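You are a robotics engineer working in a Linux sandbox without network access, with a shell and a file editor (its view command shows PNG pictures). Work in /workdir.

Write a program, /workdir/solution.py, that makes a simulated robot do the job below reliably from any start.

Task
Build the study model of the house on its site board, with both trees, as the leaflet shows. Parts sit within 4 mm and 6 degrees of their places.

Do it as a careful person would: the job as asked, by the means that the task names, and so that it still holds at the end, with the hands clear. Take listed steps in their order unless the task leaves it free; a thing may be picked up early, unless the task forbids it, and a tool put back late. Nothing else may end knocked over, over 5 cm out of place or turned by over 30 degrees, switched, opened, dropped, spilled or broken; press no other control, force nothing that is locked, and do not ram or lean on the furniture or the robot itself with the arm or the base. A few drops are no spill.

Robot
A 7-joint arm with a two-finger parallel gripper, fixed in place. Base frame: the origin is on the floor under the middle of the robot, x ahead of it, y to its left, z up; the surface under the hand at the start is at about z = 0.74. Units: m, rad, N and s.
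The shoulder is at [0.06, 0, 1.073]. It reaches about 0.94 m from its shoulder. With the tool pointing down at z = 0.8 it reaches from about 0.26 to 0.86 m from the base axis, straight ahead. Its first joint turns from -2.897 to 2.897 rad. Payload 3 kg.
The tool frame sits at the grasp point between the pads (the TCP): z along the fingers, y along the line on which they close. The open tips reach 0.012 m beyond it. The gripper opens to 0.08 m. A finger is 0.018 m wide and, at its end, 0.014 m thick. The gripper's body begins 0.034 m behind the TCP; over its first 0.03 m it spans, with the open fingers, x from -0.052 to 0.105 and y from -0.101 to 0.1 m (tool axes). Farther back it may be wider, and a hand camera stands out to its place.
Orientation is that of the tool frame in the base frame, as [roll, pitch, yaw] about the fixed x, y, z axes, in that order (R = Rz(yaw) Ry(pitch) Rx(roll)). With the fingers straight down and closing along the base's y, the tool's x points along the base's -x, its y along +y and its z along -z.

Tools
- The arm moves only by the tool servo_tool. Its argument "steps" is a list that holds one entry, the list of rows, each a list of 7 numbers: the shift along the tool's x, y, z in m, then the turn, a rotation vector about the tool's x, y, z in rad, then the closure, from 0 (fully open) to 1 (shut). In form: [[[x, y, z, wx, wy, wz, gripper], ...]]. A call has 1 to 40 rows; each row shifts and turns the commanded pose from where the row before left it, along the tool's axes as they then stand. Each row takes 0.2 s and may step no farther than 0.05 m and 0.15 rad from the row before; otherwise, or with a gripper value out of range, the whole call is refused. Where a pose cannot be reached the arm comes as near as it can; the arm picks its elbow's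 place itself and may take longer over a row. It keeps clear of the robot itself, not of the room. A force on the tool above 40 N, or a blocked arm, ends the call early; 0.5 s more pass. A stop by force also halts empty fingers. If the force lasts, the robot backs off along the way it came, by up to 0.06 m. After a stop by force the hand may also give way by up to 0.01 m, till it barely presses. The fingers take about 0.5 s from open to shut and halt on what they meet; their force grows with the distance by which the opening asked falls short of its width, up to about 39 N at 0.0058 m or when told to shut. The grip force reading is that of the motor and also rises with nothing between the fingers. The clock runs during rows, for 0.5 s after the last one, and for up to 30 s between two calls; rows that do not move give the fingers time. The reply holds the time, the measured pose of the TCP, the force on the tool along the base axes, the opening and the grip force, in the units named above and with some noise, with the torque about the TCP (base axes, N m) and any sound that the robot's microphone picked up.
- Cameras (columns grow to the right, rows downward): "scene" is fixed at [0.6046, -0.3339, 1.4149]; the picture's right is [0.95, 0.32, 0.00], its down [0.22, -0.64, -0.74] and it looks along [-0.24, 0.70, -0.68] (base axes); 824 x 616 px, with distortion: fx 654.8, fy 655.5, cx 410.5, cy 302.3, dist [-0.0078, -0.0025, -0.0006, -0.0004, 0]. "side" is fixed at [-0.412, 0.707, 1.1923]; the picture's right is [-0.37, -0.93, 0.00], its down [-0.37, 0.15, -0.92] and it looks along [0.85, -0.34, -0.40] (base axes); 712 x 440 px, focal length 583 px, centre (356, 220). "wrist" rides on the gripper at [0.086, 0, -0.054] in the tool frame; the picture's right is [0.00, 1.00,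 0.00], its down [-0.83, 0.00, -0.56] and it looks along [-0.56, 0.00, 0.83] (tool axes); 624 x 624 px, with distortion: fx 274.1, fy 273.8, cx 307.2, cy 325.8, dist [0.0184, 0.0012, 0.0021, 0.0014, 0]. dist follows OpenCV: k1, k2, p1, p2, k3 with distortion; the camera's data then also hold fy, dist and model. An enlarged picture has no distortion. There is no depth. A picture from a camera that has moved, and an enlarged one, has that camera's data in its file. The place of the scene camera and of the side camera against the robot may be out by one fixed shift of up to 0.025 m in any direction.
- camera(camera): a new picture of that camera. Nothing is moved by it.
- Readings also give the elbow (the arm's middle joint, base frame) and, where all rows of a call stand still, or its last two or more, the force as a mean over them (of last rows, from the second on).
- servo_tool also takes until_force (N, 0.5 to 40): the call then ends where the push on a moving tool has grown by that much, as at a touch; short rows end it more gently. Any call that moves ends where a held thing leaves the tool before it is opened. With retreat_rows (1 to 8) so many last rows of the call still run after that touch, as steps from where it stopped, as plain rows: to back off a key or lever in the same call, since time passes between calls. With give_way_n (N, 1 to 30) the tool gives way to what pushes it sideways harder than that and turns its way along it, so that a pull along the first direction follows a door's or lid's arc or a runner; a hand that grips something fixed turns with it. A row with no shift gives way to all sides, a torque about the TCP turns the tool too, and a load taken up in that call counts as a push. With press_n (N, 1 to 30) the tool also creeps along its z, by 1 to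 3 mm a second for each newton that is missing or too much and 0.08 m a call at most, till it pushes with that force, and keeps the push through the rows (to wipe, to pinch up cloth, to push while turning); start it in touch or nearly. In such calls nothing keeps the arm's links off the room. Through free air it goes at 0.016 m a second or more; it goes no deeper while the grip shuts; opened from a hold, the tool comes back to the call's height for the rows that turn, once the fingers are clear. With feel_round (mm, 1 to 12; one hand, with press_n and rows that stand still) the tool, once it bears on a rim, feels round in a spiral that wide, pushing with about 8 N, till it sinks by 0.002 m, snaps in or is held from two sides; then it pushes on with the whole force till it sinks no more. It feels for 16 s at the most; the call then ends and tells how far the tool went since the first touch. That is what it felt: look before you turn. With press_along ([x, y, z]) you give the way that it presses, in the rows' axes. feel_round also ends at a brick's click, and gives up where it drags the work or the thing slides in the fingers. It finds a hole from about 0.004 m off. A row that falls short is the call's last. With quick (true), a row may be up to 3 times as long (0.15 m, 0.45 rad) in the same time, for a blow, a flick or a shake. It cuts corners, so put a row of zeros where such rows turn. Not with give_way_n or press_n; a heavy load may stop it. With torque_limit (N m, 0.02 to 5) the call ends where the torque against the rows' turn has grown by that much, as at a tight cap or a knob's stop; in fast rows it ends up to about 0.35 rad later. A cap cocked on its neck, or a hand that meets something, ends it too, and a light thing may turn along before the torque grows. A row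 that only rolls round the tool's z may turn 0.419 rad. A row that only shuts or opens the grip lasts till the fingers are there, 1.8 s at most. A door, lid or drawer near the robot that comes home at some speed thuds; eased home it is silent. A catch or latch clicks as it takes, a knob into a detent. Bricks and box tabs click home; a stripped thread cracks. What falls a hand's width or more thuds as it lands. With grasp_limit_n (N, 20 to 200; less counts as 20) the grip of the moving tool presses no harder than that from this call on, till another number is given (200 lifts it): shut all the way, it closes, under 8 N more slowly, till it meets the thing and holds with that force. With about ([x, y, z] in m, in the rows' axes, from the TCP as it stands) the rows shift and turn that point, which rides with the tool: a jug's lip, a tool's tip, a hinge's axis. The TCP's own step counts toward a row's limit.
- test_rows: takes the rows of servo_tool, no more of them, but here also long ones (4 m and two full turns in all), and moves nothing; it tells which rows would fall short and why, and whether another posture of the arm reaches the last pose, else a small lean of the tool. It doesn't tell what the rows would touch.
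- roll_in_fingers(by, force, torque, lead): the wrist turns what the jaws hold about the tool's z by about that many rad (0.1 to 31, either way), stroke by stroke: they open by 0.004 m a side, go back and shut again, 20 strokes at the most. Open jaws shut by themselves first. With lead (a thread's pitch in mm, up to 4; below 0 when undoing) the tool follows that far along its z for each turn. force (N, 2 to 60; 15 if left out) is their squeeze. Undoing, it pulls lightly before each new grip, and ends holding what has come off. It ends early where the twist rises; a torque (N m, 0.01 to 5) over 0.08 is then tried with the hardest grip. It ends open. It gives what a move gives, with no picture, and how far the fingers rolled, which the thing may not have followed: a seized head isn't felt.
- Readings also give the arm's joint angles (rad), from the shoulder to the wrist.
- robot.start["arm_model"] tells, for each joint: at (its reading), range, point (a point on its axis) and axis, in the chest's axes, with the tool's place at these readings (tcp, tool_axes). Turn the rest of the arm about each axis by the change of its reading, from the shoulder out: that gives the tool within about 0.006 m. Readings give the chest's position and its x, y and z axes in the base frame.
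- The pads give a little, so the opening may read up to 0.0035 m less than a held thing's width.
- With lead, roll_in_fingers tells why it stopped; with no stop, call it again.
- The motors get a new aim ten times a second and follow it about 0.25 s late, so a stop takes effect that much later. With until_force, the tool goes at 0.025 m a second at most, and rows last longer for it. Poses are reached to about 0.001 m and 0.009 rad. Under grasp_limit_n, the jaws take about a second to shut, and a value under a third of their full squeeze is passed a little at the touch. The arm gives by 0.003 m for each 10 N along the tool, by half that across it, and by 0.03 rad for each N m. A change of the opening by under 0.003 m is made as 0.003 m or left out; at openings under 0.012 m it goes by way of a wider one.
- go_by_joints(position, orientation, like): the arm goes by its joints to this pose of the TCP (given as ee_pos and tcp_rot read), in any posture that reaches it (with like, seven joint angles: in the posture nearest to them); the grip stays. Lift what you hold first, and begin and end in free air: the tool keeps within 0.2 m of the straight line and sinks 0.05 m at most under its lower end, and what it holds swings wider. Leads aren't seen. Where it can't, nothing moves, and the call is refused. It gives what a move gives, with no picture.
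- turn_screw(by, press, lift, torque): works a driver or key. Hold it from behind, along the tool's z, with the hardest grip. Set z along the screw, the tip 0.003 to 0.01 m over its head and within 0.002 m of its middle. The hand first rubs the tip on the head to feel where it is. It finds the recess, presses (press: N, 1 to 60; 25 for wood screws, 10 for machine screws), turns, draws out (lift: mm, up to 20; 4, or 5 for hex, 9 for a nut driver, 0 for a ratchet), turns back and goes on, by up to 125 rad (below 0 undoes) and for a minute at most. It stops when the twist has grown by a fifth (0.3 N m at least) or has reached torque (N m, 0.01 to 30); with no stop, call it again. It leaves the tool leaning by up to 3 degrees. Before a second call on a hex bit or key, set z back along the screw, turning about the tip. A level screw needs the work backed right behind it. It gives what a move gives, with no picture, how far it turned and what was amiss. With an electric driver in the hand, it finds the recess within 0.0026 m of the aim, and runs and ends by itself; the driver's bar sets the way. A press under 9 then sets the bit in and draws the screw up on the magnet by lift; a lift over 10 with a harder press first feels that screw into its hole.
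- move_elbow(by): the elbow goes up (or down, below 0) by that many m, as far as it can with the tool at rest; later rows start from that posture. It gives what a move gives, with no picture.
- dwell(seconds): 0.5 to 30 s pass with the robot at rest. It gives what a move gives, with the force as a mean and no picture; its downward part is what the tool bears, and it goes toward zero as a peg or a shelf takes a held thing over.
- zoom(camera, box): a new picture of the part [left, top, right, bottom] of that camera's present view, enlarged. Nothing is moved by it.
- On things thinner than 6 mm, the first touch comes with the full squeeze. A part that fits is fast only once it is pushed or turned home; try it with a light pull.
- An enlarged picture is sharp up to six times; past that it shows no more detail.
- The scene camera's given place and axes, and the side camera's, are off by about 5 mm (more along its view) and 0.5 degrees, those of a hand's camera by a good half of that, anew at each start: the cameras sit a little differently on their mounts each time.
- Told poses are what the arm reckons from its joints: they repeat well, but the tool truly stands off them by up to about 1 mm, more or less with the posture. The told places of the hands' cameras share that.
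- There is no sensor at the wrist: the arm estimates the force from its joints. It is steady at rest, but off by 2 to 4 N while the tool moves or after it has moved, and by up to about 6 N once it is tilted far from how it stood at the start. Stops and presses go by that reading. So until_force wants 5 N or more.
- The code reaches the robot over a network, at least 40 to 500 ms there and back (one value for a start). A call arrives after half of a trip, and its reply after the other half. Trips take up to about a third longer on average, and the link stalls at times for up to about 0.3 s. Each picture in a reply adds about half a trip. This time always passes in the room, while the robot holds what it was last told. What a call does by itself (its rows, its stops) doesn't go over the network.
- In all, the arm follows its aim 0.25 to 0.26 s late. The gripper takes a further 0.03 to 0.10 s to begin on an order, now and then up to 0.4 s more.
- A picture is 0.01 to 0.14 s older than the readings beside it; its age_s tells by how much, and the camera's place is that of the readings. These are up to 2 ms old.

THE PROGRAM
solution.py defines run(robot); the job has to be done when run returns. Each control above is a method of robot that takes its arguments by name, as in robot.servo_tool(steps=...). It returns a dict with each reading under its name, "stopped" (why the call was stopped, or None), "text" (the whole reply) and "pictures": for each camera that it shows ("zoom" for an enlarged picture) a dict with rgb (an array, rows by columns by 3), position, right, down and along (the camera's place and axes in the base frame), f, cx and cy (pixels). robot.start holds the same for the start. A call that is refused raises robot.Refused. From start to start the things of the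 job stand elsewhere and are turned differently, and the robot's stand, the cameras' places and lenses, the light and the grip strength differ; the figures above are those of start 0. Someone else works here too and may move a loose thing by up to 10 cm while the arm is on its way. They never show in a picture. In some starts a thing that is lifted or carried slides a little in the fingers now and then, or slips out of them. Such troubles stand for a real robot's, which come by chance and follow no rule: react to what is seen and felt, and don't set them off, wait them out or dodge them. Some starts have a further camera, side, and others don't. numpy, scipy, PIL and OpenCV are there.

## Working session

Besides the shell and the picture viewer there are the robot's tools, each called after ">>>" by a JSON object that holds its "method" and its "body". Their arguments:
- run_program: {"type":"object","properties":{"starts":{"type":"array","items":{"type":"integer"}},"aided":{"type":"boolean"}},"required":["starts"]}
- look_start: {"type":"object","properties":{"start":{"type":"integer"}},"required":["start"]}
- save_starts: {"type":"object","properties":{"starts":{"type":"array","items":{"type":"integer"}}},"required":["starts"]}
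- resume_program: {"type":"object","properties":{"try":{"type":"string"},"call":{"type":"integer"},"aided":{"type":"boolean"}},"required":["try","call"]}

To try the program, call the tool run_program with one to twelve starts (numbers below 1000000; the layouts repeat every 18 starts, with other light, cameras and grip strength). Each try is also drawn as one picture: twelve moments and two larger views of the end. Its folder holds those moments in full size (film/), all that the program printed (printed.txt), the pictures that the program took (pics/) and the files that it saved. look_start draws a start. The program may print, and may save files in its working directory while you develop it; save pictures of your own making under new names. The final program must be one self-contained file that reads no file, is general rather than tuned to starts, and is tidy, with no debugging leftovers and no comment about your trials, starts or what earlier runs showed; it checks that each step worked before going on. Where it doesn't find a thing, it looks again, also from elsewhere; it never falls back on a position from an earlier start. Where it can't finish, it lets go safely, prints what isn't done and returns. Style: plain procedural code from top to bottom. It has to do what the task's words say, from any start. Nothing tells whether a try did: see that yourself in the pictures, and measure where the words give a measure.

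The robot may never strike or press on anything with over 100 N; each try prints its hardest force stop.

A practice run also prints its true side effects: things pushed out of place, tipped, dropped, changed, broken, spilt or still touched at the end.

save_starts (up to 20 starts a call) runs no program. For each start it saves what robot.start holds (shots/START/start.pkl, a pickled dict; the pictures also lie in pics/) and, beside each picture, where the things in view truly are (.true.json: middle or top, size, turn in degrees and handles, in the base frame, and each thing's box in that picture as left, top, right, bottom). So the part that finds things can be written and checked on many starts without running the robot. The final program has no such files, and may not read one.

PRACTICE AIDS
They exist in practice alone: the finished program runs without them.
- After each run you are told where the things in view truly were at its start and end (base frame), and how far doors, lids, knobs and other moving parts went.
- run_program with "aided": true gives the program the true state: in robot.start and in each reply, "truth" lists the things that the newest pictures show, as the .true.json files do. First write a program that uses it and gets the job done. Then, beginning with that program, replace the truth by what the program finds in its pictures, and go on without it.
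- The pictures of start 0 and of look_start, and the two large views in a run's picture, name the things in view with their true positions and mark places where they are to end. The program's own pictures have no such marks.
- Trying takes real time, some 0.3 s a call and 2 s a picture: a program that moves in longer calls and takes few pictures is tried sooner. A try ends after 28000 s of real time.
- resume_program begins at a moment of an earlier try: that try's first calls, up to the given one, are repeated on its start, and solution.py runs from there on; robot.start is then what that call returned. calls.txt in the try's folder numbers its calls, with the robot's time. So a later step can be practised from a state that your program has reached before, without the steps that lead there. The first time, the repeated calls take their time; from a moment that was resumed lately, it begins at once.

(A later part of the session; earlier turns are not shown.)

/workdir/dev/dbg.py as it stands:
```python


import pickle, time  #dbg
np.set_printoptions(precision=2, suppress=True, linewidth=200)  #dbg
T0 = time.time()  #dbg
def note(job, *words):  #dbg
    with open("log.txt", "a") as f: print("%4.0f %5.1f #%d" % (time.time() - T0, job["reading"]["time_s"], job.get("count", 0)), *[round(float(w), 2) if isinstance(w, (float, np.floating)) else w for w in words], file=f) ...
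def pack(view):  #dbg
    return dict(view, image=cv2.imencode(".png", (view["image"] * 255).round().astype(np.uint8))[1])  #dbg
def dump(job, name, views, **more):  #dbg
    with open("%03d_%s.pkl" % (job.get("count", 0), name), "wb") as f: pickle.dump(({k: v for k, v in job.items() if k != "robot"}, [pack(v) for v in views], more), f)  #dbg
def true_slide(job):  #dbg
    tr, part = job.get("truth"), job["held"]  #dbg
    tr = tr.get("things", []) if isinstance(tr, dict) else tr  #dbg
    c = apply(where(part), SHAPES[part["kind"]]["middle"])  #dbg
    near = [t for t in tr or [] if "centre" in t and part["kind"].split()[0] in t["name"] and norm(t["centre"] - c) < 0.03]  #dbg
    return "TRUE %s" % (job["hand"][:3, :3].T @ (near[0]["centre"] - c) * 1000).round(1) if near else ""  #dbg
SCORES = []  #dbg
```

```bash
cd /workdir && sed -n 1,420p solution.py
```

```text
"""Builds the study model of the house on its site board, in the order of the leaflet."""
import functools
import itertools

import cv2
import numpy as np
from numpy.linalg import inv, norm
from scipy.spatial import ConvexHull, KDTree
from scipy.spatial.transform import Rotation

MM = 0.001
PI = np.pi
UP = np.array([0.0, 0.0, 1.0])
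OVAL = np.array([1.0, 1.0, 1.1])
TABLE_HEIGHT = 0.74
WIDEST = 0.08
HAND_SIGMA = (0.4 * MM, 0.4 * MM, 0.4 * MM, 0.001, 0.001, 0.001)
ON_A_TOP = (10 * MM, 10 * MM, 0, 0, 0, 0.15)
NEAR_A_TOP = (10 * MM, 10 * MM, 1 * MM, 0.005, 0.005, 0.05)
AS_BEFORE = (2 * MM, 2 * MM, 1 * MM, 0.005, 0.005, 0.05)
ANYHOW = (5 * MM, 5 * MM, 5 * MM, 0.15, 0.15, 0.15)
FIRMLY_HELD = (1 * MM, 0.5 * MM, 0.5 * MM, 0.01, 0.005, 0.02)
LOOSELY_HELD = (4 * MM, 0.5 * MM, 4 * MM, 0.03, 0.15, 0.03)
ALONG_PADS = (1, 0, 1, 0, 1, 0)
SURE = 0.66
BURNT = 0.92
PLAY = 7 * MM
HOVER = 15 * MM
STROKE = 45 * MM
PAD_AREA = 216
POOR_HOLD = 5.0


def require(condition, trouble):
    """Breaks off the present action unless the condition holds. The job then goes on from what is known."""
    if not condition:
        raise RuntimeError(trouble)


def best_of(results):
    """Of results that each begin with a score, the one with the highest."""
    return max(results, key=lambda result: result[0])


# ---------------------------------------------------------------- poses

def pose(R=np.eye(3), p=(0, 0, 0)):
    T = np.eye(4)
    T[:3, :3] = R
    T[:3, 3] = p
    return T


def shift(x=0.0, y=0.0, z=0.0):
    return pose(p=(x, y, z))


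def turn(x=0.0, y=0.0, z=0.0):
    return pose(cv2.Rodrigues(np.array([x, y, z], float))[0])


def rotvec(R):
    return Rotation.from_matrix(R[:3, :3]).as_rotvec()


def from_six(d):
    return shift(*d[:3]) @ turn(*d[3:])


def to_six(T):
    return np.r_[T[:3, 3], rotvec(T)]


def about(point, T):
    return shift(*point) @ T @ shift(*-point)


def apply(T, points):
    return np.asarray(points) @ T[:3, :3].T + T[:3, 3]


def wrap(angle):
    return (angle + PI) % (2 * PI) - PI


def yaw_of(T):
    return np.arctan2(T[1, 0], T[0, 0])


def unit(v):
    return v / np.maximum(norm(v, axis=-1, keepdims=True), 1e-12)


def inland(corners, points):
    """How far the points lie within the hull of some corners, seen from above."""
    lines = ConvexHull(corners).equations
    return -(points[..., :2] @ lines[:, :2].T + lines[:, 2]).max(-1)


# ---------------------------------------------------------------- shapes

def inside(shape, points, margin=0.0):
    """Tells which points, given in the shape's own frame, lie in its material."""
    def in_box(box, grow):
        return np.all((points > box[0] - grow) & (points < box[1] + grow), axis=-1)

    def in_rod(rod, grow):
        x, y, radius, low, high = rod
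        return ((np.hypot(points[..., 0] - x, points[..., 1] - y) < radius + grow)
                & (points[..., 2] > low - grow) & (points[..., 2] < high + grow))

    hit = np.zeros(points.shape[:-1], bool)
    for box in shape["boxes"]:
        hit |= in_box(box, margin)
    for rod in shape["rods"]:
        hit |= in_rod(rod, margin)
    for height, radius in shape["balls"]:
        hit |= norm((points - height * UP) / OVAL, axis=-1) < radius + margin
    for box in shape["cuts"]:
        hit &= ~in_box(box, -margin)
    for hole in shape["holes"]:
        hit &= ~in_rod(hole, -margin)
    return hit


def spaced(low, high, step):
    count = max(1, int((high - low) / step + 0.37))
    return low + (np.arange(count) + 0.5) * (high - low) / count


def edge_rows(points, along, first, second, bevel, colour, rounded=False):
    """Rows of edge samples: place, direction, the normals of both faces, bevel, colour, roundness, edge number."""
    rows = np.zeros((len(points), 16))
    rows[:, 0:3], rows[:, 3:6], rows[:, 6:9], rows[:, 9:12] = points, along, first, second
    rows[:, 12:15] = bevel, list(COLOURS).index(colour), rounded
    return rows


def box_edges(shape, box, bevel, colour, step):
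    """Samples those edges of a box that are outer edges of the whole shape."""
    rows = []
    axes = np.eye(3)
    quadrants = np.array([[1, 1], [1, -1], [-1, 1], [-1, -1]])
    for a, b, c in ((0, 1, 2), (1, 2, 0), (2, 0, 1)):
        for i, j in itertools.product((0, 1), repeat=2):
            run = spaced(box[0, a] + 0.8 * MM, box[1, a] - 0.8 * MM, step)
            points = np.outer(run, axes[a]) + box[i, b] * axes[b] + box[j, c] * axes[c]
            filled = inside(shape, points[:, None] + 0.1 * MM * quadrants @ axes[[b, c]])
            keep = filled.sum(1) == 1
            side = -quadrants[filled.argmax(1)][keep]
            rows.append(edge_rows(points[keep], axes[a], side[:, :1] * axes[b], side[:, 1:] * axes[c], bevel, colour))
    return rows


def box_faces(box, step):
    """Samples the faces of a box: rows of place and normal."""
    rows = []
    for axis, side in itertools.product(range(3), (0, 1)):
        runs = [[box[side, k]] if k == axis else spaced(box[0, k], box[1, k], step) for k in range(3)]
        points = np.array(list(itertools.product(*runs)))
        rows.append(np.c_[points, np.tile(np.eye(3)[axis] * (2 * side - 1), (len(points), 1))])
    return np.vstack(rows)


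def ring(count, offset=0.0):
    angles = (np.arange(count) + offset) * 2 * PI / count
    return np.c_[np.cos(angles), np.sin(angles), np.zeros(count)]


def make_shape(colours, boxes=(), cuts=(), holes=(), rods=(), balls=(), paint=(), bevel=1.0, step=2.0, symmetry=1):
    """Makes a shape from measures in mm.

    A box or cut is (x, y, length, width, bottom, top), a rod or hole (x, y, radius, bottom, top), a ball
    (height, radius) and a patch of blue paint (x, y, length, width, height). The last colour is that of
    the last solid.
    """
    def corners(items):
        return np.array([[[x - a / 2, y - b / 2, low], [x + a / 2, y + b / 2, high]]
                         for x, y, a, b, low, high in items]).reshape(-1, 2, 3) * MM

    shape = {"boxes": corners(boxes), "cuts": corners(cuts), "holes": np.reshape(holes, (-1, 5)) * MM,
             "rods": np.reshape(rods, (-1, 5)) * MM, "balls": np.reshape(balls, (-1, 2)) * MM, "symmetry": symmetry}
    step, bevel, main = step * MM, bevel * MM, colours[0]
    edges, faces, lumps = [], [], shape.setdefault("lumps", {})
    for number, box in enumerate(shape["boxes"]):
        colour = colours[-1] if number == len(boxes) - 1 else main
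        edges += box_edges(shape, box, bevel, colour, step)
        faces.append((box_faces(box, 2 * step), colour))
        lumps.setdefault(colour, []).append(list(itertools.product(*box.T)))
    for box in shape["cuts"]:
        edges += box_edges(shape, box, 0, main, 0.6 * step)
    for x, y, radius, low, high in shape["holes"]:
        out = ring(16)
        edges.append(edge_rows(out * radius + [x, y, high], np.cross(UP, out), UP, -out, 0, main))
        if low <= 0:
            edges.append(edge_rows(out * radius + [x, y, low], np.cross(UP, out), -UP, -out, 0, main))
    for x, y, radius, low, high in shape["rods"]:
        middles = [[x, y, z] for z in spaced(low + MM, high - 2 * MM, step)]
        edges.append(np.vstack([edge_rows(ring(32) * radius + middle, UP, ring(32, -0.5), ring(32, 0.5), 0, main, True)
                                for middle in middles]))
        faces += [(np.c_[ring(8) * radius + middle, ring(8)], main) for middle in middles]
        out = ring(16)
        z, normal = (low, -UP) if low <= 0 else (high, UP)
        edges.append(edge_rows(out * radius + [x, y, z], np.cross(UP, out), normal, out, bevel, main, True))
        lumps.setdefault(main, []).append(np.vstack([out * radius + [x, y, z] for z in (low, high)]))
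    for height, radius in shape["balls"]:
        out = np.vstack([ring(12) * np.sqrt(1 - z * z) + z * UP for z in spaced(-1, 1, 0.2)])
        lumps[colours[-1]] = [out * radius * OVAL + height * UP]
        faces.append((np.c_[lumps[colours[-1]][0], unit(out / OVAL)], colours[-1]))
    skin = np.vstack([np.c_[rows, np.full(len(rows), list(COLOURS).index(colour))] for rows, colour in faces])
    for x, y, a, b, z in paint:
        patch = corners([(x, y, a, b, z - 9, z)])
        rows = np.vstack(box_edges(dict(shape, boxes=patch), patch[0], 0, "blue", step))
        edges.append(rows[rows[:, 2] > (z - 0.1) * MM])
        lumps["blue"] = [edges[-1][:, :3]]
        skin[inside(dict(shape, boxes=patch), skin[:, :3], 0.1 * MM), 6] = list(COLOURS).index("blue")
    below, above = skin[:, :3] - 0.1 * MM * skin[:, 3:6], skin[:, :3] + 0.1 * MM * skin[:, 3:6]
    shape["skin"] = skin[inside(shape, below) & ~inside(shape, above)]
    shape["edges"] = np.vstack(edges)
    shape["edges"][:, 15] = np.repeat(1 + np.arange(len(edges)), [len(rows) for rows in edges])
    points = shape["points"] = np.vstack([shape["edges"][:, :3], shape["skin"][:, :3]])
    shape["bounds"] = np.array([points.min(0), points.max(0)])
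    shape["middle"] = shape["bounds"].mean(0)
    grid = np.array(list(itertools.product(*(spaced(low, high, step) for low, high in shape["bounds"].T))))
    shape["centre"] = grid[inside(shape, grid)].mean(0)
    shape["radius"] = norm(points - shape["middle"], axis=1).max()
    return shape



# ---------------------------------------------------------------- the kit and the leaflet's steps

# Colours as (log red/green, log blue/green, log brightness) against the board's, each with its spread.
COLOURS = {
    "board": (0.0, 0.0, -0.05, 0.04, 0.05, 0.3),
    "rack": (0.035, 0.0, -0.35, 0.04, 0.05, 0.3),
    "pine": (-0.025, 0.0, -0.08, 0.045, 0.06, 0.33),
    "beam": (0.2, -0.065, -0.6, 0.06, 0.065, 0.35),
    "red": (0.5, 0.03, -0.65, 0.11, 0.06, 0.35),
    "blue": (-0.41, 0.315, -0.18, 0.09, 0.05, 0.3),
    "white": (-0.085, 0.165, 0.03, 0.035, 0.045, 0.27),
    "grey": (-0.115, 0.215, -0.13, 0.03, 0.035, 0.22),
    "dark": (-0.155, 0.245, -0.8, 0.035, 0.035, 0.2),
    "leaf": (-0.41, -0.26, -0.48, 0.06, 0.08, 0.33),
    "table": (-0.34, 0.1, -0.66, 0.065, 0.045, 0.35),
}
TABLE = list(COLOURS).index("table")
TO_HUES = np.array([[1, 0, 1 / 3], [-1, -1, 1 / 3], [0, 1, 1 / 3]], np.float32)
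SHAPES = {
    "site board": make_shape(
        ["board"], [(0, 0, 280, 190, 0, 18)],
        cuts=[(-100, 42, 12.6, 48.6, 8, 18), (-36, 60, 80.6, 12.6, 8, 18), (42, 13.5, 48.6, 12.6, 8, 18),
              (-45, 26, 12.6, 12.6, 8, 18), (56, 56, 12.6, 12.6, 8, 18), (26, -72, 12.6, 12.6, 8, 18),
              (58, -72, 12.6, 12.6, 8, 18), (-21, -40, 66.6, 26.6, 8, 18)],
        holes=[(113, 30, 5.3, 8, 18), (-110, -60, 5.3, 8, 18)], paint=[(106.5, -45, 43, 70, 18.05)], step=3),
    "leaflet": make_shape(["white"], [(0, 148, 425, 296, 0, 3)], bevel=0.1, step=6),
    "wall rack": make_shape(
        ["rack"], [(0, 0, 170, 190, 0, 16)], step=3,
        cuts=[(0, 70, 81.6, 13.6, 6, 16)] + [(x, y, 49.6, 13.6, 6, 16) for x in (-42, 42) for y in (0, -70)]),
    "column rack": make_shape(
        ["rack"], [(0, 0, 110, 160, 0, 16)], step=3, holes=[(x, 58, 5.4, 6, 16) for x in (-33, 33)],
        cuts=[(x, y, 13.6, 13.6, 6, 16) for x in (-25, 25) for y in (-60, -5)]),
    "red wall": make_shape(["red"], [(0, 0, 48, 12, 0, 64)], bevel=0.8, symmetry=2),
    "blue wall": make_shape(["blue"], [(0, 0, 48, 12, 0, 64)], bevel=0.8, symmetry=2),
    "window wall": make_shape(
        ["white"], [(0, 0, 80, 12, 0, 64)], cuts=[(x, 0, 20, 12.01, 28, 50) for x in (-18, 18)], bevel=0.8, symmetry=2),
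    "notched wall": make_shape(
        ["white"], [(0, 0, 48, 12, 0, 52)], bevel=0.8, symmetry=2,
        cuts=[(0, 0, 16, 12.01, 17, 36)] + [(x, 0, 10.6, 12.01, 47, 52.01) for x in (-15, 15)]),
    "column": make_shape(["pine"], [(0, 0, 12, 12, 0, 64)], rods=[(0, 0, 2.85, 64, 72.7)], bevel=1.0, symmetry=4),
    "staircase": make_shape(
        ["pine"], [(-29 + 8 * k, 0, 8, 26, 0, 17 + 8.5 * k) for k in range(7)] + [(28, 0, 10, 26, 0, 76.2)], bevel=0.7),
    "long slab": make_shape(
        ["grey"], [(0, 0, 180, 56, 0, 12)], cuts=[(x, 0, 12.6, 48.6, 5, 12) for x in (-65, 45)],
        holes=[(-25, -16, 3.3, -0.01, 12), (76, 14, 3.3, -0.01, 12)], bevel=0.85),
    "terrace slab": make_shape(
        ["grey"], [(0, 0, 56, 98, 0, 12)], holes=[(x, -36, 3.3, -0.01, 12) for x in (-16, 16)], bevel=0.85),
    "beam": make_shape(
        ["beam"], [(0, 0, 144, 10, 0, 16)], cuts=[(x, 0, 12.6, 10.01, -0.01, 4) for x in (-55, 55)],
        bevel=0.85, symmetry=2),
    "roof": make_shape(
        ["dark", "blue"], [(0, 0, 96.2, 18.8, 0, 11), (0, 0, 156, 56, 11, 20), (0, 0, 50, 22, 20, 33.5)], symmetry=2),
    "tree": make_shape(["pine", "leaf"], rods=[(0, 0, 5, 0, 50)], balls=[(58, 18)], bevel=0.8, symmetry=24),
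}
PLAIN = ("red wall", "blue wall")
FURNISHINGS = ("leaflet", "wall rack", "column rack")
LEAFLET_LEAN = np.radians(60.6)

# The places that the racks offer: the rack, what it holds, x and y in mm.
RACK_SLOTS = ([("wall rack", "wall", x, y) for x, y in ((0, 70), (-42, 0), (42, 0), (-42, -70), (42, -70))]
              + [("column rack", "column", x, y) for x in (-25, 25) for y in (-60, -5)])
RACK_FLOOR = 6 * MM

# The leaflet: each part, its foot on the board (mm), its turn (degrees) and the earlier steps that it fits into.
STEPS = [
    ("blue wall", 42, 13.5, 8, 0, ()),
    ("red wall", -100, 42, 8, 90, ()),
    ("window wall", -36, 60, 8, 0, ()),
    ("column", -45, 26, 8, 0, ()),
    ("column", 56, 56, 8, 0, ()),
    ("column", 26, -72, 8, 0, ()),
    ("column", 58, -72, 8, 0, ()),
    ("staircase", -21, -40, 8, 0, ()),
    ("long slab", -20, 42, 72, 0, (3, 4)),
    ("terrace slab", 42, -36, 72, 0, (5, 6)),
    ("notched wall", -85, 42, 77, 90, (8,)),
    ("notched wall", 25, 42, 77, 90, (8,)),
    ("beam", -30, 27, 120, 0, (10, 11)),
    ("beam", -30, 57, 120, 0, (10, 11)),
    ("roof", -30, 42, 125, 0, (12, 13)),
    ("tree", 113, 30, 8, 0, ()),
    ("tree", -110, -60, 8, 0, ()),
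]
PARTS = [step[0] for step in STEPS]

# ---------------------------------------------------------------- fitting shapes to pictures
#
# A link is a pose with an uncertainty. The pose of a thing or a camera is the product of a chain of links.
# A thing is {"kind", "chain"}; a view is a picture with the chain of its camera.

def link(T, sigma=(0, 0, 0, 0, 0, 0)):
    return {"T": T.copy(), "prior": T.copy(), "sigma": np.array(sigma, float)}


def where(item):
    T = np.eye(4)
    for one in item["chain"]:
        T = T @ one["T"]
    return T


def project(view, points):
    local = apply(inv(where(view)), points)
    depth = np.maximum(local[..., 2], 1e-4)
    return local[..., :2] / depth[..., None] * view["f"] + view["centre"], depth


def in_picture(view, pixels, border=2):
    height, width = view["size"]
    return np.all((pixels > border) & (pixels < [width - 1 - border, height - 1 - border]), axis=-1)


def sample(image, pixels):
    pixels = np.clip(pixels, -9999, 9999).astype(np.float32)
    return cv2.remap(image, pixels[..., 0], pixels[..., 1], cv2.INTER_LINEAR, borderMode=cv2.BORDER_REPLICATE)


def ray_spans(boxes, start, rays):
    """Where each ray enters and leaves each box, as fractions of its length."""
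    rays = np.where(np.abs(rays) < 1e-9, 1e-9, rays)
    a = (boxes[:, 0] - start) / rays[:, None]
    b = (boxes[:, 1] - start) / rays[:, None]
    return np.minimum(a, b).max(2), np.maximum(a, b).min(2)


def hidden(eye, points, solids):
    """Tells which points are hidden from the eye by the solids, a list of (shape, pose, margin)."""
    covered = np.zeros(len(points), bool)
    for shape, T, margin in solids:
        start = apply(inv(T), eye)
        rays = (points - eye) @ T[:3, :3]
        length = norm(rays, axis=1)
        part = np.clip(rays @ (shape["middle"] - start) / length ** 2, 0, 1)
        near = norm(start + part[:, None] * rays - shape["middle"], axis=1) < shape["radius"] + abs(margin)
        if not near.any():
            continue
        rays, length = rays[near], length[near]
        boxes = list(shape["boxes"])
        for x, y, radius, low, high in shape["rods"]:
            half = radius * (0.9 if margin > 0 else 0.68)
            boxes.append(np.array([[x - half, y - half, low], [x + half, y + half, high]]))
        enter, leave = ray_spans(np.array(boxes) + [[-margin], [margin]], start, rays)
        leave = np.minimum(leave, 1 - (0.3 * MM + 2 * max(margin, 0)) / length[:, None])
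        hit = (enter < leave) & (enter > 0)
        if len(shape["cuts"]) and margin <= 0:
            cut_enter, cut_leave = ray_spans(shape["cuts"] + [[margin], [-margin]], start, rays)
            hit &= ~((cut_enter[:, None] <= enter[..., None]) & (cut_leave[:, None] >= leave[..., None])).any(2)
        hit = hit.any(1)
        for height, radius in shape["balls"]:
            part = np.clip(rays @ (height * UP - start) / length ** 2, 0, 1)
            hit |= norm((start + part[:, None] * rays - height * UP) / OVAL, axis=1) < radius + margin
        covered[near] |= hit
    return covered


def solids_for(view, thing, others):
    """All that may hide a part of the thing in this view: itself, the other things and the robot."""
    solids = [(SHAPES[thing["kind"]], where(thing), -0.1 * MM)]
    solids += [(SHAPES[other["kind"]], where(other), 0.4 * MM) for other in others if other is not thing]
    return solids + view["robot"]


def outline(view, thing, others):
    """The samples of a thing's edges that the view shows, with their pixels and outward normals there."""
    shape, T, camera = SHAPES[thing["kind"]], where(thing), where(view)
    eye = apply(inv(T), camera[:3, 3])
    rows = shape["edges"]
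    for height, radius in shape["balls"]:
        towards = (eye - height * UP) / OVAL
        sine = radius / norm(towards)
        side = unit(np.cross(towards, [0.6, 0.8, 0.01]))
        axes = np.array([side, np.cross(unit(towards), side), unit(towards)])
        out = (ring(48) * np.sqrt(1 - sine ** 2) + sine * UP) @ axes
        rim = edge_rows(out * radius * OVAL + height * UP, np.cross(axes[2], out) * OVAL, axes[2], out - axes[2],
                        0, "leaf", True)
        rows = np.vstack([rows, rim])
    sight = unit(eye - rows[:, :3])
    first, second = (sight * rows[:, 6:9]).sum(1), (sight * rows[:, 9:12]).sum(1)
    crease = (first > 0) & (second > 0)
    keep = ((first > 0) | (second > 0)) & ~(crease & (rows[:, 14] > 0))
    share = np.where(crease, 0.5, (first > 0) == (first + second > 0))[:, None]
    local = rows[:, :3] - rows[:, 12:13] * (share * rows[:, 6:9] + (1 - share) * rows[:, 9:12])
    points = apply(T, local)
    pixels, depth = project(view, points)
    keep &= in_picture(view, pixels, 3)
    keep[keep] = ~hidden(camera[:3, 3], apply(T, rows[keep, :3]), solids_for(view, thing, others))
    rows, points, pixels, scale = rows[keep], points[keep], pixels[keep], view["f"] / depth[keep]
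    along = project(view, points + 0.1 * MM * rows[:, 3:6] @ T[:3, :3].T)[0] - pixels
    outward = project(view, points + 0.1 * MM * (rows[:, 6:9] + rows[:, 9:12]) @ T[:3, :3].T)[0] - pixels
    normal = unit(along)[:, ::-1] * [1, -1]
```

```bash
cd /workdir && cat build.py; ls src; sed -n 420,900p solution.py
```

```text
import sys,glob
final='final' in sys.argv
files=sorted(glob.glob('/workdir/src/*.py'))
if not final: files.insert(1,'/workdir/dev/dbg.py')
files+=[a for a in sys.argv[1:] if a.endswith('.py')]
s=''.join(open(f).read() for f in files)
if final: s=''.join(l for l in s.splitlines(True) if not l.rstrip().endswith('#dbg'))
open('/workdir/solution.py','w').write(s);compile(s,'solution.py','exec');print(len(s.splitlines()),'lines')
a_math.py
b_shape.py
c_kit.py
d_fit.py
e_arm.py
f_see.py
g_find.py
h_hold.py
i_job.py
    normal = unit(along)[:, ::-1] * [1, -1]
    normal *= np.where((normal * outward).sum(1) < 0, -1, 1)[:, None]
    return {"local": local[keep], "pixels": pixels, "normal": normal, "along": along * 10, "scale": scale,
            "crease": crease[keep], "vague": crease[keep] * rows[:, 12], "colour": rows[:, 13].astype(int),
            "edge": np.unique(rows[:, 15], return_inverse=True)[1]}


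def find_edges(view, line, reach):
    """Looks across each edge sample for steps in colour. Adds the best few offsets and their strengths."""
    span = np.maximum(reach * line["scale"], 2.5)
    stride = max(0.5, span.max() / 40)
    count = int(span.max() / stride) + 5
    offsets = np.arange(-count, count + 1) * stride
    across = line["pixels"][:, None] + offsets[:, None] * line["normal"][:, None]
    profile = sum(sample(view["image"], across + k * line["along"][:, None]) for k in np.linspace(-0.8, 0.8, 7)) / 7
    profile = cv2.GaussianBlur(profile, (7, 1), 1.2)
    slope = norm(profile[:, 2:] - profile[:, :-2], axis=2) * max(1.0, 1.3 / stride)
    before, middle, after = slope[:, :-2], slope[:, 1:-1], slope[:, 2:]
    places = offsets[2:-2] + 0.5 * stride * (after - before) / np.maximum(2 * middle - before - after, 1e-6)
    strength = np.where((middle > before) & (middle >= after) & (np.abs(places) < span[:, None]), middle, 0)
    strength = np.maximum(strength - 0.004, 0)
    quality = strength / (strength + 0.015) * np.sqrt(strength / (strength.max(1, keepdims=True) + 1e-9))
    best = np.arange(len(places))[:, None], np.argsort(-quality, axis=1)[:, :4]
    inner = profile[best[0], np.maximum(best[1] + 2 - max(2, int(2 / stride)), 0)]
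    own = np.maximum(likeness(view, inner, line["colour"][:, None]), line["crease"][:, None])
    line.update(offsets=places[best], strength=strength[best], quality=quality[best] * (0.25 + 0.75 * own))
    return line


def edge_equations(view, thing, line, free, width):
    """The weighted linear equations that pull the thing's outline onto the edges found in one view.

    Light and blur shift an edge as a whole, so its samples share one error besides their own.
    """
    camera = where(view)
    points = apply(where(thing), line["local"])
    pixels, depth = project(view, points)
    misses = line["offsets"] - ((pixels - line["pixels"]) * line["normal"]).sum(1)[:, None]
    tolerance = np.hypot(0.5, (width + line["vague"]) * line["scale"])[:, None]
    weights = line["quality"] / (1 + (misses / tolerance) ** 2) ** 2
    chosen = (np.arange(len(points)), weights.argmax(1))
    sigma = np.hypot(0.8, (0.15 * MM + width + 0.5 * line["vague"]) * line["scale"])
    weight = np.sqrt(weights[chosen] * np.minimum(norm(line["along"], axis=1) / (MM * line["scale"]), 1)) / sigma
    pull = np.c_[line["normal"] * view["f"], -((pixels - view["centre"]) * line["normal"]).sum(1)]
    pull = pull / depth[:, None] @ camera[:3, :3].T
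    jacobian = np.zeros((len(points), 6 * len(free)))
    for sign, chain in ((1, thing["chain"]), (-1, view["chain"])):
        frame = np.eye(4)
        for one in chain:
            frame = frame @ one["T"]
            for number in (k for k, other in enumerate(free) if other is one):
                moment = np.cross(points - frame[:3, 3], pull)
                jacobian[:, 6 * number:6 * number + 6] += sign * np.c_[pull @ frame[:3, :3], moment @ frame[:3, :3]]
    rows = np.c_[jacobian, misses[chosen]] * weight[:, None]
    members = (line["edge"] == np.arange(line["edge"].max() + 1)[:, None]) * weight
    total = (members @ weight)[line["edge"]] + 1e-12
    shared = np.hypot(0.2, (0.1 * MM + 0.3 * line["vague"]) * line["scale"])
    rows -= ((1 - 1 / np.sqrt(1 + shared ** 2 * total)) * weight / total)[:, None] * (members @ rows)[line["edge"]]
    return rows[:, :-1], rows[:, -1]


def fit(views, things, free, others, reaches):
    """Moves the free links until the things' outlines lie on the views' edges. Returns their covariance."""
    stiffness = np.concatenate([1 / np.maximum(one["sigma"], 1e-7) ** 2 for one in free])
    for reach in reaches:
        lines = [(view, thing, outline(view, thing, others)) for view in views for thing in things]
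        lines = [(view, thing, find_edges(view, line, reach * MM)) for view, thing, line in lines if len(line["local"])]
        for width in (0.6, 0.4, 0.25, 0.15, 0.15):
            matrix = np.diag(stiffness)
            vector = stiffness * np.concatenate([to_six(inv(one["T"]) @ one["prior"]) for one in free])
            for view, thing, line in lines:
                jacobian, misses = edge_equations(view, thing, line, free, width * reach * MM)
                matrix += jacobian.T @ jacobian
                vector += jacobian.T @ misses
            for one, step in zip(free, np.linalg.solve(matrix, vector).reshape(-1, 6)):
                one["T"] = one["T"] @ from_six(step)
    return inv(matrix)



# ---------------------------------------------------------------- moving the arm

def solid(boxes):
    """A bare shape, good for hiding things and for keeping clear of them."""
    boxes = np.reshape(boxes, (-1, 2, 3))
    low, high = boxes[:, 0].min(0), boxes[:, 1].max(0)
    corners = np.array([corner for box in boxes for corner in itertools.product(*box.T)])
    return {"boxes": boxes, "cuts": (), "rods": (), "balls": (), "corners": corners,
            "bounds": np.array([low, high]), "middle": (low + high) / 2, "radius": norm(high - low) / 2}


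@functools.lru_cache(maxsize=None)
def hand_shape(opening):
    """The gripper's body, the box and the camera on it, the wrist and both fingers, in the tool frame."""
    half = opening / 2 / MM
    boxes = [(-18, -104, -41, 18, 104, -34), (-34, -104, -112, 34, 104, -40), (-54, -25, -103, -30, 25, -48),
             (30, -22, -132, 113, 22, -35), (-60, -102, -330, 60, 60, -110)]
    for width, thickness, low, high in ((9, 14, -8, 12), (10, 18, -15, -8), (11, 22, -22, -15), (11, 28, -34, -22)):
        boxes += [(-width, side, low, width, side + thickness, high) for side in (half, -half - thickness)]
    return solid(np.array(boxes) * MM)


def robot_solids(job):
    """The hand and the arm as they stand, as far as they may hide things. The forearm bulges to one side."""
    elbow, flange, axis = np.array(job["reading"]["elbow"]), apply(job["hand"], -0.21 * UP), job["hand"][:3, 2]
    hinge = unit(np.cross(axis, elbow - flange))
    joints = [job["shoulder"] - 0.35 * UP, job["shoulder"], elbow, flange + 0.088 * np.cross(hinge, axis)]
    sections = [(0.085, 0.085, 0.085), (0.1, 0.085, 0.085), (0.065, 0.125, 0.055)]
    solids = [(hand_shape(round(job["reading"]["opening"], 3)), job["hand"], 1 * MM)]
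    for start, end, (left, right, under) in zip(joints, joints[1:], sections):
        along = unit(end - start)
        side = unit(hinge - along * (hinge @ along))
        limb = solid([-left, -under, -0.05, right, 0.085, norm(end - start) + 0.042])
        solids.append((limb, pose(np.c_[side, np.cross(along, side), along], start), 1 * MM))
    return solids


def let_go(job):
    """Ends the record that a part is held. It counts as not found, last seen where the hand had it."""
    part, job["held"] = job["held"], None
    part["found"] = False
    set_pose(part, where(part))


def take_reading(job, reply, free_air=True):
    """Takes in a reply. Rows count from the commanded pose, which is never told: a filter keeps track of it."""
    hand = pose(Rotation.from_euler("xyz", reply["tcp_rot"]).as_matrix(), reply["ee_pos"])
    job.update(reading=reply, hand=hand, hand_link=link(hand, HAND_SIGMA))
    scatter = np.diag([0.4 * MM] * 3 + [0.003] * 3) ** 2
    miss = np.r_[hand[:3, 3] - job["aim"][:3, 3], rotvec(hand @ inv(job["aim"]))]
    if reply["stopped"] or (free_air and (norm(miss[:3]) > 4 * MM or norm(miss[3:]) > 0.03)):
        job.update(aim=hand, aim_doubt=4 * scatter)
    elif free_air:
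        gain = job["aim_doubt"] @ inv(job["aim_doubt"] + scatter)
        step = gain @ miss
        job["aim"] = pose(turn(*step[3:])[:3, :3] @ job["aim"][:3, :3], job["aim"][:3, 3] + step[:3])
        job["aim_doubt"] = job["aim_doubt"] - gain @ job["aim_doubt"] + 0.002 * scatter
    part = job["held"]
    if part:
        part["chain"][0] = job["hand_link"]
        if abs(reply["opening"] - part["width"] + 1 * MM) > 4.5 * MM:
            let_go(job)
        require(part["found"], f"the {part['kind']} slipped out of the fingers")
    require(not reply["stopped"], f"the arm was stopped ({reply['stopped']})")


def rows_through(job, poses, stride=None):
    """The rows that lead through the poses; with a stride, they are cut short enough to be run."""
    rows, last = [], job["aim"]
    for T in poses:
        step = to_six(inv(last) @ T)
        count = 1 + int(max(norm(step[:3]) / stride, norm(step[3:]) / 0.145)) if stride else 1
        between = [from_six(step * k / count) for k in range(count + 1)]
        rows += [to_six(inv(a) @ b).tolist() + [job["closure"]] for a, b in zip(between, between[1:])]
        last = T
    return rows


def move(job, poses, stride=0.048, free_air=True, **options):
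    """Moves the tool through the poses."""
    rows = rows_through(job, poses, stride)
    lever = np.eye(6)
    lever[:3, 3:] = np.cross(poses[-1][:3, 3] - job["aim"][:3, 3], np.eye(3))
    for first in range(0, len(rows), 40):
        reply = job["robot"].servo_tool(steps=[rows[first:first + 40]], **options)
        if reply["stopped"]:
            break
    job.update(aim=poses[-1], aim_doubt=lever @ job["aim_doubt"] @ lever.T)
    take_reading(job, reply, free_air)
    require(not free_air or norm(job["hand"][:3, 3] - poses[-1][:3, 3]) < 5 * MM, "the arm fell short")


def set_fingers(job, *openings):
    """Takes the fingers through the openings."""
    rows = [[0.0] * 6 + [float(np.clip(1 - opening / WIDEST, 0, 1))] for opening in openings]
    job["closure"] = rows[-1][6]
    take_reading(job, job["robot"].servo_tool(steps=[rows]), free_air=False)


def in_reach(job, poses):
    try:
        reply = job["robot"].test_rows(steps=[rows_through(job, poses)])
    except job["robot"].Refused:
        return False
    return not reply.get("would fall short")


def to_polar(job, T):
    """A tool pose as bearing and distance from the shoulder, height, the wrist's roll and the tool's lean."""
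    offset = T[..., :2, 3] - job["shoulder"][:2]
    bearing = np.arctan2(offset[..., 1], offset[..., 0])
    heading = np.arctan2(-T[..., 1, 0] - T[..., 0, 1], T[..., 1, 1] - T[..., 0, 0])
    roll = wrap(bearing - heading - job["rolls"].mean()) + job["rolls"].mean()
    lean = np.arccos(np.clip(-T[..., 2, 2], -1, 1)) / np.maximum(np.hypot(T[..., 2, 0], T[..., 2, 1]), 1e-6)
    return np.stack([bearing, norm(offset, axis=-1), T[..., 2, 3], roll, -lean * T[..., 2, 1], lean * T[..., 2, 0]], -1)


def from_polar(job, bearing, distance, height, roll, lean_x=0.0, lean_y=0.0):
    return (shift(*job["shoulder"][:2]) @ turn(z=bearing) @ shift(distance, 0, height)
            @ turn(z=-roll) @ turn(y=PI) @ turn(lean_x, lean_y))


def obstacles(job, without=()):
    """Points on all that the hand must not meet."""
    clouds = [apply(where(thing), SHAPES[thing["kind"]]["points"]) for thing in job["things"]
              if thing["chain"] and not any(thing is other for other in without)]
    clouds += [camera["T"][:3, 3] + 0.05 * ring(8) + z * UP for camera in job["fixed"].values() for z in (-0.04, 0.04)]
    return np.vstack(clouds)


def gap(points, shape, T, most=0.03):
    """The room between the points and a bare shape, up to the given most."""
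    local = apply(inv(T), points)
    for axis in (2, 0, 1):
        local = local[np.abs(local[:, axis] - shape["middle"][axis]) < np.ptp(shape["bounds"][:, axis]) / 2 + most]
    for low, high in shape["boxes"]:
        beyond = np.maximum(np.maximum(low - local, local - high), 0)
        most = min(most, np.sqrt(np.einsum("ij,ij->i", beyond, beyond).min(initial=1)))
    return most


def route(job, start, goal, points=None, bodies=()):
    """The way up, round the shoulder at the lowest clear height, and down. Bodies are (shape, pose in the hand)."""
    a, b = to_polar(job, start), to_polar(job, goal)
    length = norm(start[:2, 3] - goal[:2, 3])
    share = np.linspace(0, 1, 4 + 3 * int(max(length / 0.09, norm(a[3:] - b[3:]) / 0.56)))
    way = a + share[:, None] * (b - a)
    pull = np.clip(np.minimum(share, 1 - share) * length / 0.2, 0, 1)
    way[:, 1] += pull * (np.clip(way[:, 1], 0.36, 0.6) - way[:, 1])
    way[:, 2] = max(a[2], b[2])
    for place in way:
        while place[2] < job["table"] + 0.4 and any(
                gap(points, shape, from_polar(job, *place) @ T, 0.02) < 0.019 for shape, T in bodies):
            way[:, 2] += 0.01
    across = [from_polar(job, *place) for place in way[::3]]
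    return across[:1] + across + across[-1:] + [goal]


def moving_bodies(job):
    bodies = [(hand_shape(WIDEST), np.eye(4))]
    if job["held"]:
        bodies.append((solid(SHAPES[job["held"]["kind"]]["bounds"]), inv(job["hand"]) @ where(job["held"])))
    return bodies + [(hand_shape(0.03), np.eye(4)), (hand_shape(0.0), np.eye(4))]


def travel(job, goal):
    """Takes the hand to a pose in free air. Tells whether the arm can go that way."""
    way = route(job, job["aim"], goal, obstacles(job, [job["held"]]), moving_bodies(job))
    if not in_reach(job, way):
        return False
    move(job, way)
    return True


def raised(job, tool):
    """The tool pose straight above this one in which the hand and what it holds clear the loose parts."""
    lowest = min(apply(tool @ T, shape["corners"])[:, 2].min() for shape, T in moving_bodies(job))
    return shift(z=max(job["table"] + 0.1 - lowest, 0.04)) @ tool


def rise(job):
    """Takes the hand straight up, clear of what stands near it."""
    goal = raised(job, shift(z=job["table"] - job["aim"][2, 3]) @ job["aim"])
    goal[2, 3] = max(goal[2, 3], job["aim"][2, 3])
    points = obstacles(job, [job["held"]])
    while goal[2, 3] < job["table"] + 0.25 and any(
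            gap(points, shape, goal @ T) < 0.02 for shape, T in moving_bodies(job)):
        goal[2, 3] += 0.01
    if goal[2, 3] > job["aim"][2, 3] + 2 * MM:
        move(job, [goal], 0.02)


def stand_back(job):
    """Takes the empty hand high over the near side of the table, with the elbow straight above the arm."""
    bearing = to_polar(job, where(job["board"]))[0]
    home = from_polar(job, bearing, 0.42, job["table"] + 0.3, -0.6)
    travel(job, home)
    angles = list(job["reading"]["joint angles"])
    angles[0], angles[2], angles[4], angles[6] = bearing, 0.0, 0.0, -0.6
    orientation = Rotation.from_matrix(home[:3, :3]).as_euler("xyz")
    reply = job["robot"].go_by_joints(position=home[:3, 3].tolist(), orientation=orientation.tolist(), like=angles)
    job.update(aim=home, aim_doubt=np.eye(6))
    take_reading(job, reply)


def wound_up(job):
    """Tells whether the elbow has drifted to one side."""
    sideways = wrap(to_polar(job, job["hand"])[0] - to_polar(job, where(job["board"]))[0])
    return abs(job["reading"]["joint angles"][2]) > 0.55 + 0.5 * abs(sideways)


# ---------------------------------------------------------------- taking pictures

def told_camera(picture):
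    axes = np.c_[picture["right"], picture["down"], picture["along"]]
    return pose(Rotation.from_matrix(axes).as_matrix(), picture["position"])


def bare_view(job, name, picture):
    chain = [job["hand_link"], job["mount"]] if name == "wrist" else [job["fixed"][name]]
    return {"name": name, "chain": chain, "f": picture["f"], "centre": np.array([picture["cx"], picture["cy"]]) - 0.5,
            "size": picture["rgb"].shape[:2], "robot": robot_solids(job)}


def look(job, name, points=None):
    """A list with a new view of that camera, enlarged round the points; it is empty if they are out of sight."""
    whole = bare_view(job, name, job["robot"].start["pictures"][name])
    size = np.array(whole["size"][::-1])
    box = np.r_[0, 0, size]
    if points is not None:
        pixels = project(whole, points)[0]
        pixels = pixels[in_picture(whole, pixels)]
        if not len(pixels):
            return []
        extent = size * np.clip(((np.ptp(pixels, axis=0) + 24) / size).max(), 1 / 6, 1)
        corner = np.clip((pixels.min(0) + pixels.max(0) - extent) / 2, 0, size - extent)
        box = np.r_[corner, corner + extent]
    reply = job["robot"].zoom(camera=name, box=[int(edge) for edge in box])
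    picture = reply["pictures"]["zoom"]
    if name == "wrist":
        told = told_camera(picture) @ inv(job["told_mount"])
        told[:3, 3] = (told[:3, 3] + job["hand"][:3, 3]) / 2
        job["hand"] = told
        job["hand_link"].update(link(told, HAND_SIGMA))
    view = bare_view(job, name, picture)
    if name != "wrist":
        view["chain"].append(link(np.eye(4), (0.3 * MM, 0.3 * MM, 0, 0.0005, 0.0005, 0.0005)))
    view["image"] = picture["rgb"].astype(np.float32) / 255
    if points is None:
        job["casts"][name] = colour_cast(view["image"])
    view["cast"] = job["casts"][name]
    return [view]


def view_links(views):
    """For each view, the link that takes up the error in its camera's place."""
    return [view["chain"][view["name"] != "wrist"] for view in views]


def around(thing, margin):
    """The corners of the thing's bounds, grown by the margin."""
    return apply(where(thing), solid(SHAPES[thing["kind"]]["bounds"] + [[-margin], [margin]])["corners"])


# ---------------------------------------------------------------- finding things

def hues(rgb):
    return np.log(rgb + np.float32(0.03)) @ TO_HUES


def colour_cast(image):
    """The colour that the board would have in this picture, judged by the green table."""
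    colours = hues(image[::4, ::4]).reshape(-1, 3)
    green = colours[(colours[:, 0] < -0.09) & (colours[:, 1] < -0.04)]
    return np.median(green, axis=0) - COLOURS["table"][:3] if len(green) > 500 else np.array([0.13, -0.24, -0.45])


def likeness(view, rgb, colour):
    """How well colours in a view match a colour of the kit, from 0 to 1. Burnt-out channels may be any brighter."""
    model = np.array(list(COLOURS.values()), np.float32)[colour]
    wanted = model[..., :3] + np.float32(view["cast"])
    miss = np.log(rgb + np.float32(0.03)) - wanted @ inv(TO_HUES)
    burnt = rgb > BURNT
    shade = np.maximum(np.maximum(miss[..., :1], miss[..., 1:2]), miss[..., 2:])
    shade = np.where(burnt[..., :1] & burnt[..., 1:2] & burnt[..., 2:], np.maximum(shade, 0), shade)
    miss = np.where(burnt, shade, miss) @ TO_HUES / model[..., 3:]
    return 1 / (1 + (np.einsum("...i,...i", miss, miss) / 6) ** 3)


def known(job):
    return [thing for thing in job["things"] if thing["found"]]


def burnt_out(view, pixels):
    """Tells at which pixels the picture is plain white."""
    return sample(view["image"], pixels[None])[0].min(1) > BURNT if len(pixels) else np.zeros(0, bool)


def colour_match(views, thing, others):
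    """How well the colours on the thing's visible faces match the kit's, from 0 to 1.

    The fixed cameras see more glare and shade, so they count less; what is burnt out hardly counts.
    """
    skin, T, matches, weights = SHAPES[thing["kind"]]["skin"], where(thing), [0.7], [1.0]
    points = apply(T, skin[:, :3])
    for view in views:
        eye, pixels = where(view)[:3, 3], project(view, points)[0]
        keep = ((unit(eye - points) * (skin[:, 3:6] @ T[:3, :3].T)).sum(1) > 0.25) & in_picture(view, pixels)
        keep[keep] = ~hidden(eye, points[keep], solids_for(view, thing, others))
        matches += list(likeness(view, sample(view["image"], pixels[None])[0][keep], skin[keep, 6].astype(int)))
        weights += list(np.where(burnt_out(view, pixels[keep]), 0.2, 3 if view["name"] == "wrist" else 1))
    return min(1.0, np.average(matches, weights=weights) / 0.7)


def agreement(views, thing, others):
    """How well the views' edges bear out the thing's pose, from 0 to 1, and what share of its edges they show."""
    edges = [np.array([[0, 0.3]])]
    for view in views:
        line = outline(view, thing, others)
        if len(line["local"]):
            find_edges(view, line, 1.5 * MM)
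            tolerance = np.hypot(1.0, 0.5 * MM * line["scale"])[:, None]
            needed = np.maximum(0.03, line["strength"].max(1, keepdims=True) / 2.5)
            hits = (np.minimum(line["strength"] / needed, 1) ** 2 / (1 + (line["offsets"] / tolerance) ** 4)).max(1)
            blank = burnt_out(view, line["pixels"]) & (hits < 0.8)
            weights = np.maximum(np.bincount(line["edge"])[line["edge"]], 4) ** -0.5
            edges.append(np.c_[hits, weights][(line["vague"] == 0) & ~blank])
    hits, weights = np.vstack(edges).T
    return float(np.average(hits, weights=weights)), max(map(len, edges)) / len(SHAPES[thing["kind"]]["edges"])


def silhouette(view, lumps):
    """A mask of the pixels that convex lumps of points cover."""
    mask = np.zeros(view["size"], np.uint8)
    for lump in lumps:
        pixels, depth = project(view, lump)
        if depth.min() > 1 * MM:
            cv2.fillConvexPoly(mask, cv2.convexHull(np.clip(pixels, -9999, 9999).round().astype(np.int32)), 1)
    return cv2.dilate(mask, np.ones((3, 3), np.uint8)) > 0


def strange_edges(job, view):
    """For each pixel, how near it is to sharp edges that belong to no known thing, from 0 to 1."""
    def slope(blur):
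        smooth = cv2.GaussianBlur(view["image"], (0, 0), blur)
        return np.hypot(*(norm(cv2.Sobel(smooth, -1, k, 1 - k), axis=2) for k in (0, 1)))

    camera = where(view)
    millimetre = MM * view["f"] * abs(camera[2, 2]) / (camera[2, 3] - job["table"])
    fine, coarse = (slope(factor * max(0.7, 0.6 * millimetre)) for factor in (1, 2.5))
    edges = np.clip((fine - 1.2 * coarse) / (2 * np.quantile(fine, 0.3) + 0.004) - 0.8, 0, 1)
    for thing in known(job):
        line = outline(view, thing, known(job))
        for pixel, scale in zip(line["pixels"].round().astype(int).tolist(), line["scale"]):
            cv2.circle(edges, pixel, round(1.5 + 2 * MM * scale), 0, -1)
    return np.minimum(6 * cv2.GaussianBlur(edges, (0, 0), 4 * millimetre), 1)


def backdrop(job, view):
    """For each pixel: how far the known things account for it, and the height below which they may hide a thing."""
    accounted, heights = np.zeros((2, *view["size"]), np.float32)
    for thing in known(job):
        for colour, lumps in SHAPES[thing["kind"]]["lumps"].items():
            mask = silhouette(view, [apply(where(thing), lump) for lump in lumps])
            match = likeness(view, view["image"][mask], list(COLOURS).index(colour))
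            accounted[mask] = np.maximum(accounted[mask], match)
            heights[mask] = np.maximum(heights[mask], (match > 0.5) * around(thing, 0)[:, 2].max())
    if "covered" not in view:
        rows, columns = np.mgrid[2:view["size"][0]:4, 2:view["size"][1]:4]
        rays = np.c_[(np.c_[columns.ravel(), rows.ravel()] - view["centre"]) / view["f"], np.ones(rows.size)]
        robot = hidden(where(view)[:3, 3], apply(where(view), 2 * rays), view["robot"]).reshape(rows.shape)
        view["covered"] = cv2.resize(robot.astype(np.float32), view["size"][::-1]) > 0.3
        view["strange"] = strange_edges(job, view)
        view["table"] = likeness(view, view["image"], TABLE)
    return accounted * (1 - view["strange"]), heights + np.float32(9) * view["covered"]


def probes(shape, step):
    """Points just inside and just outside of a shape, with their colours and their weights in a search."""
    edges = shape["edges"][shape["edges"][:, 12] > 0]
    round_skin = shape["skin"][np.abs(shape["skin"][:, 3:6]).max(1) < 0.99]
    outer = np.vstack([np.c_[edges[:, :3] + step * (edges[:, 6:9] + edges[:, 9:12]), edges[:, 13]],
                       np.c_[round_skin[:, :3] + 1.4 * step * round_skin[:, 3:6], round_skin[:, 6]]])
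    outer = outer[~inside(shape, outer[:, :3], step / 2)]
    inner = np.c_[shape["skin"][:, :3] - 1.5 * MM * shape["skin"][:, 3:6], shape["skin"][:, 6]]
    shares = {colour: np.sqrt(np.mean(inner[:, 3] == colour)) for colour in np.unique(inner[:, 3])}
    rows = []
    for colour, share in shares.items():
        for points, sign in ((inner, 1), (outer, -1)):
            chosen = np.random.default_rng(0).permutation(points[points[:, 3] == colour])[:int(110 * share) + 4]
            rows += [np.r_[row, sign * share / sum(shares.values()) / len(chosen)] for row in chosen]
    return np.array(rows)


def evidence(view, accounted, heights, colour):
    """For each pixel: how much it speaks for the colour, how much it has to say, and above which height."""
    own = likeness(view, view["image"], colour) * (1 - accounted)
    weight = np.minimum(own + view["table"] + 0.25 + 0.5 * accounted, 1)
    return np.dstack([cv2.blur(np.dstack([weight * own, weight]), (3, 3)), heights])
```

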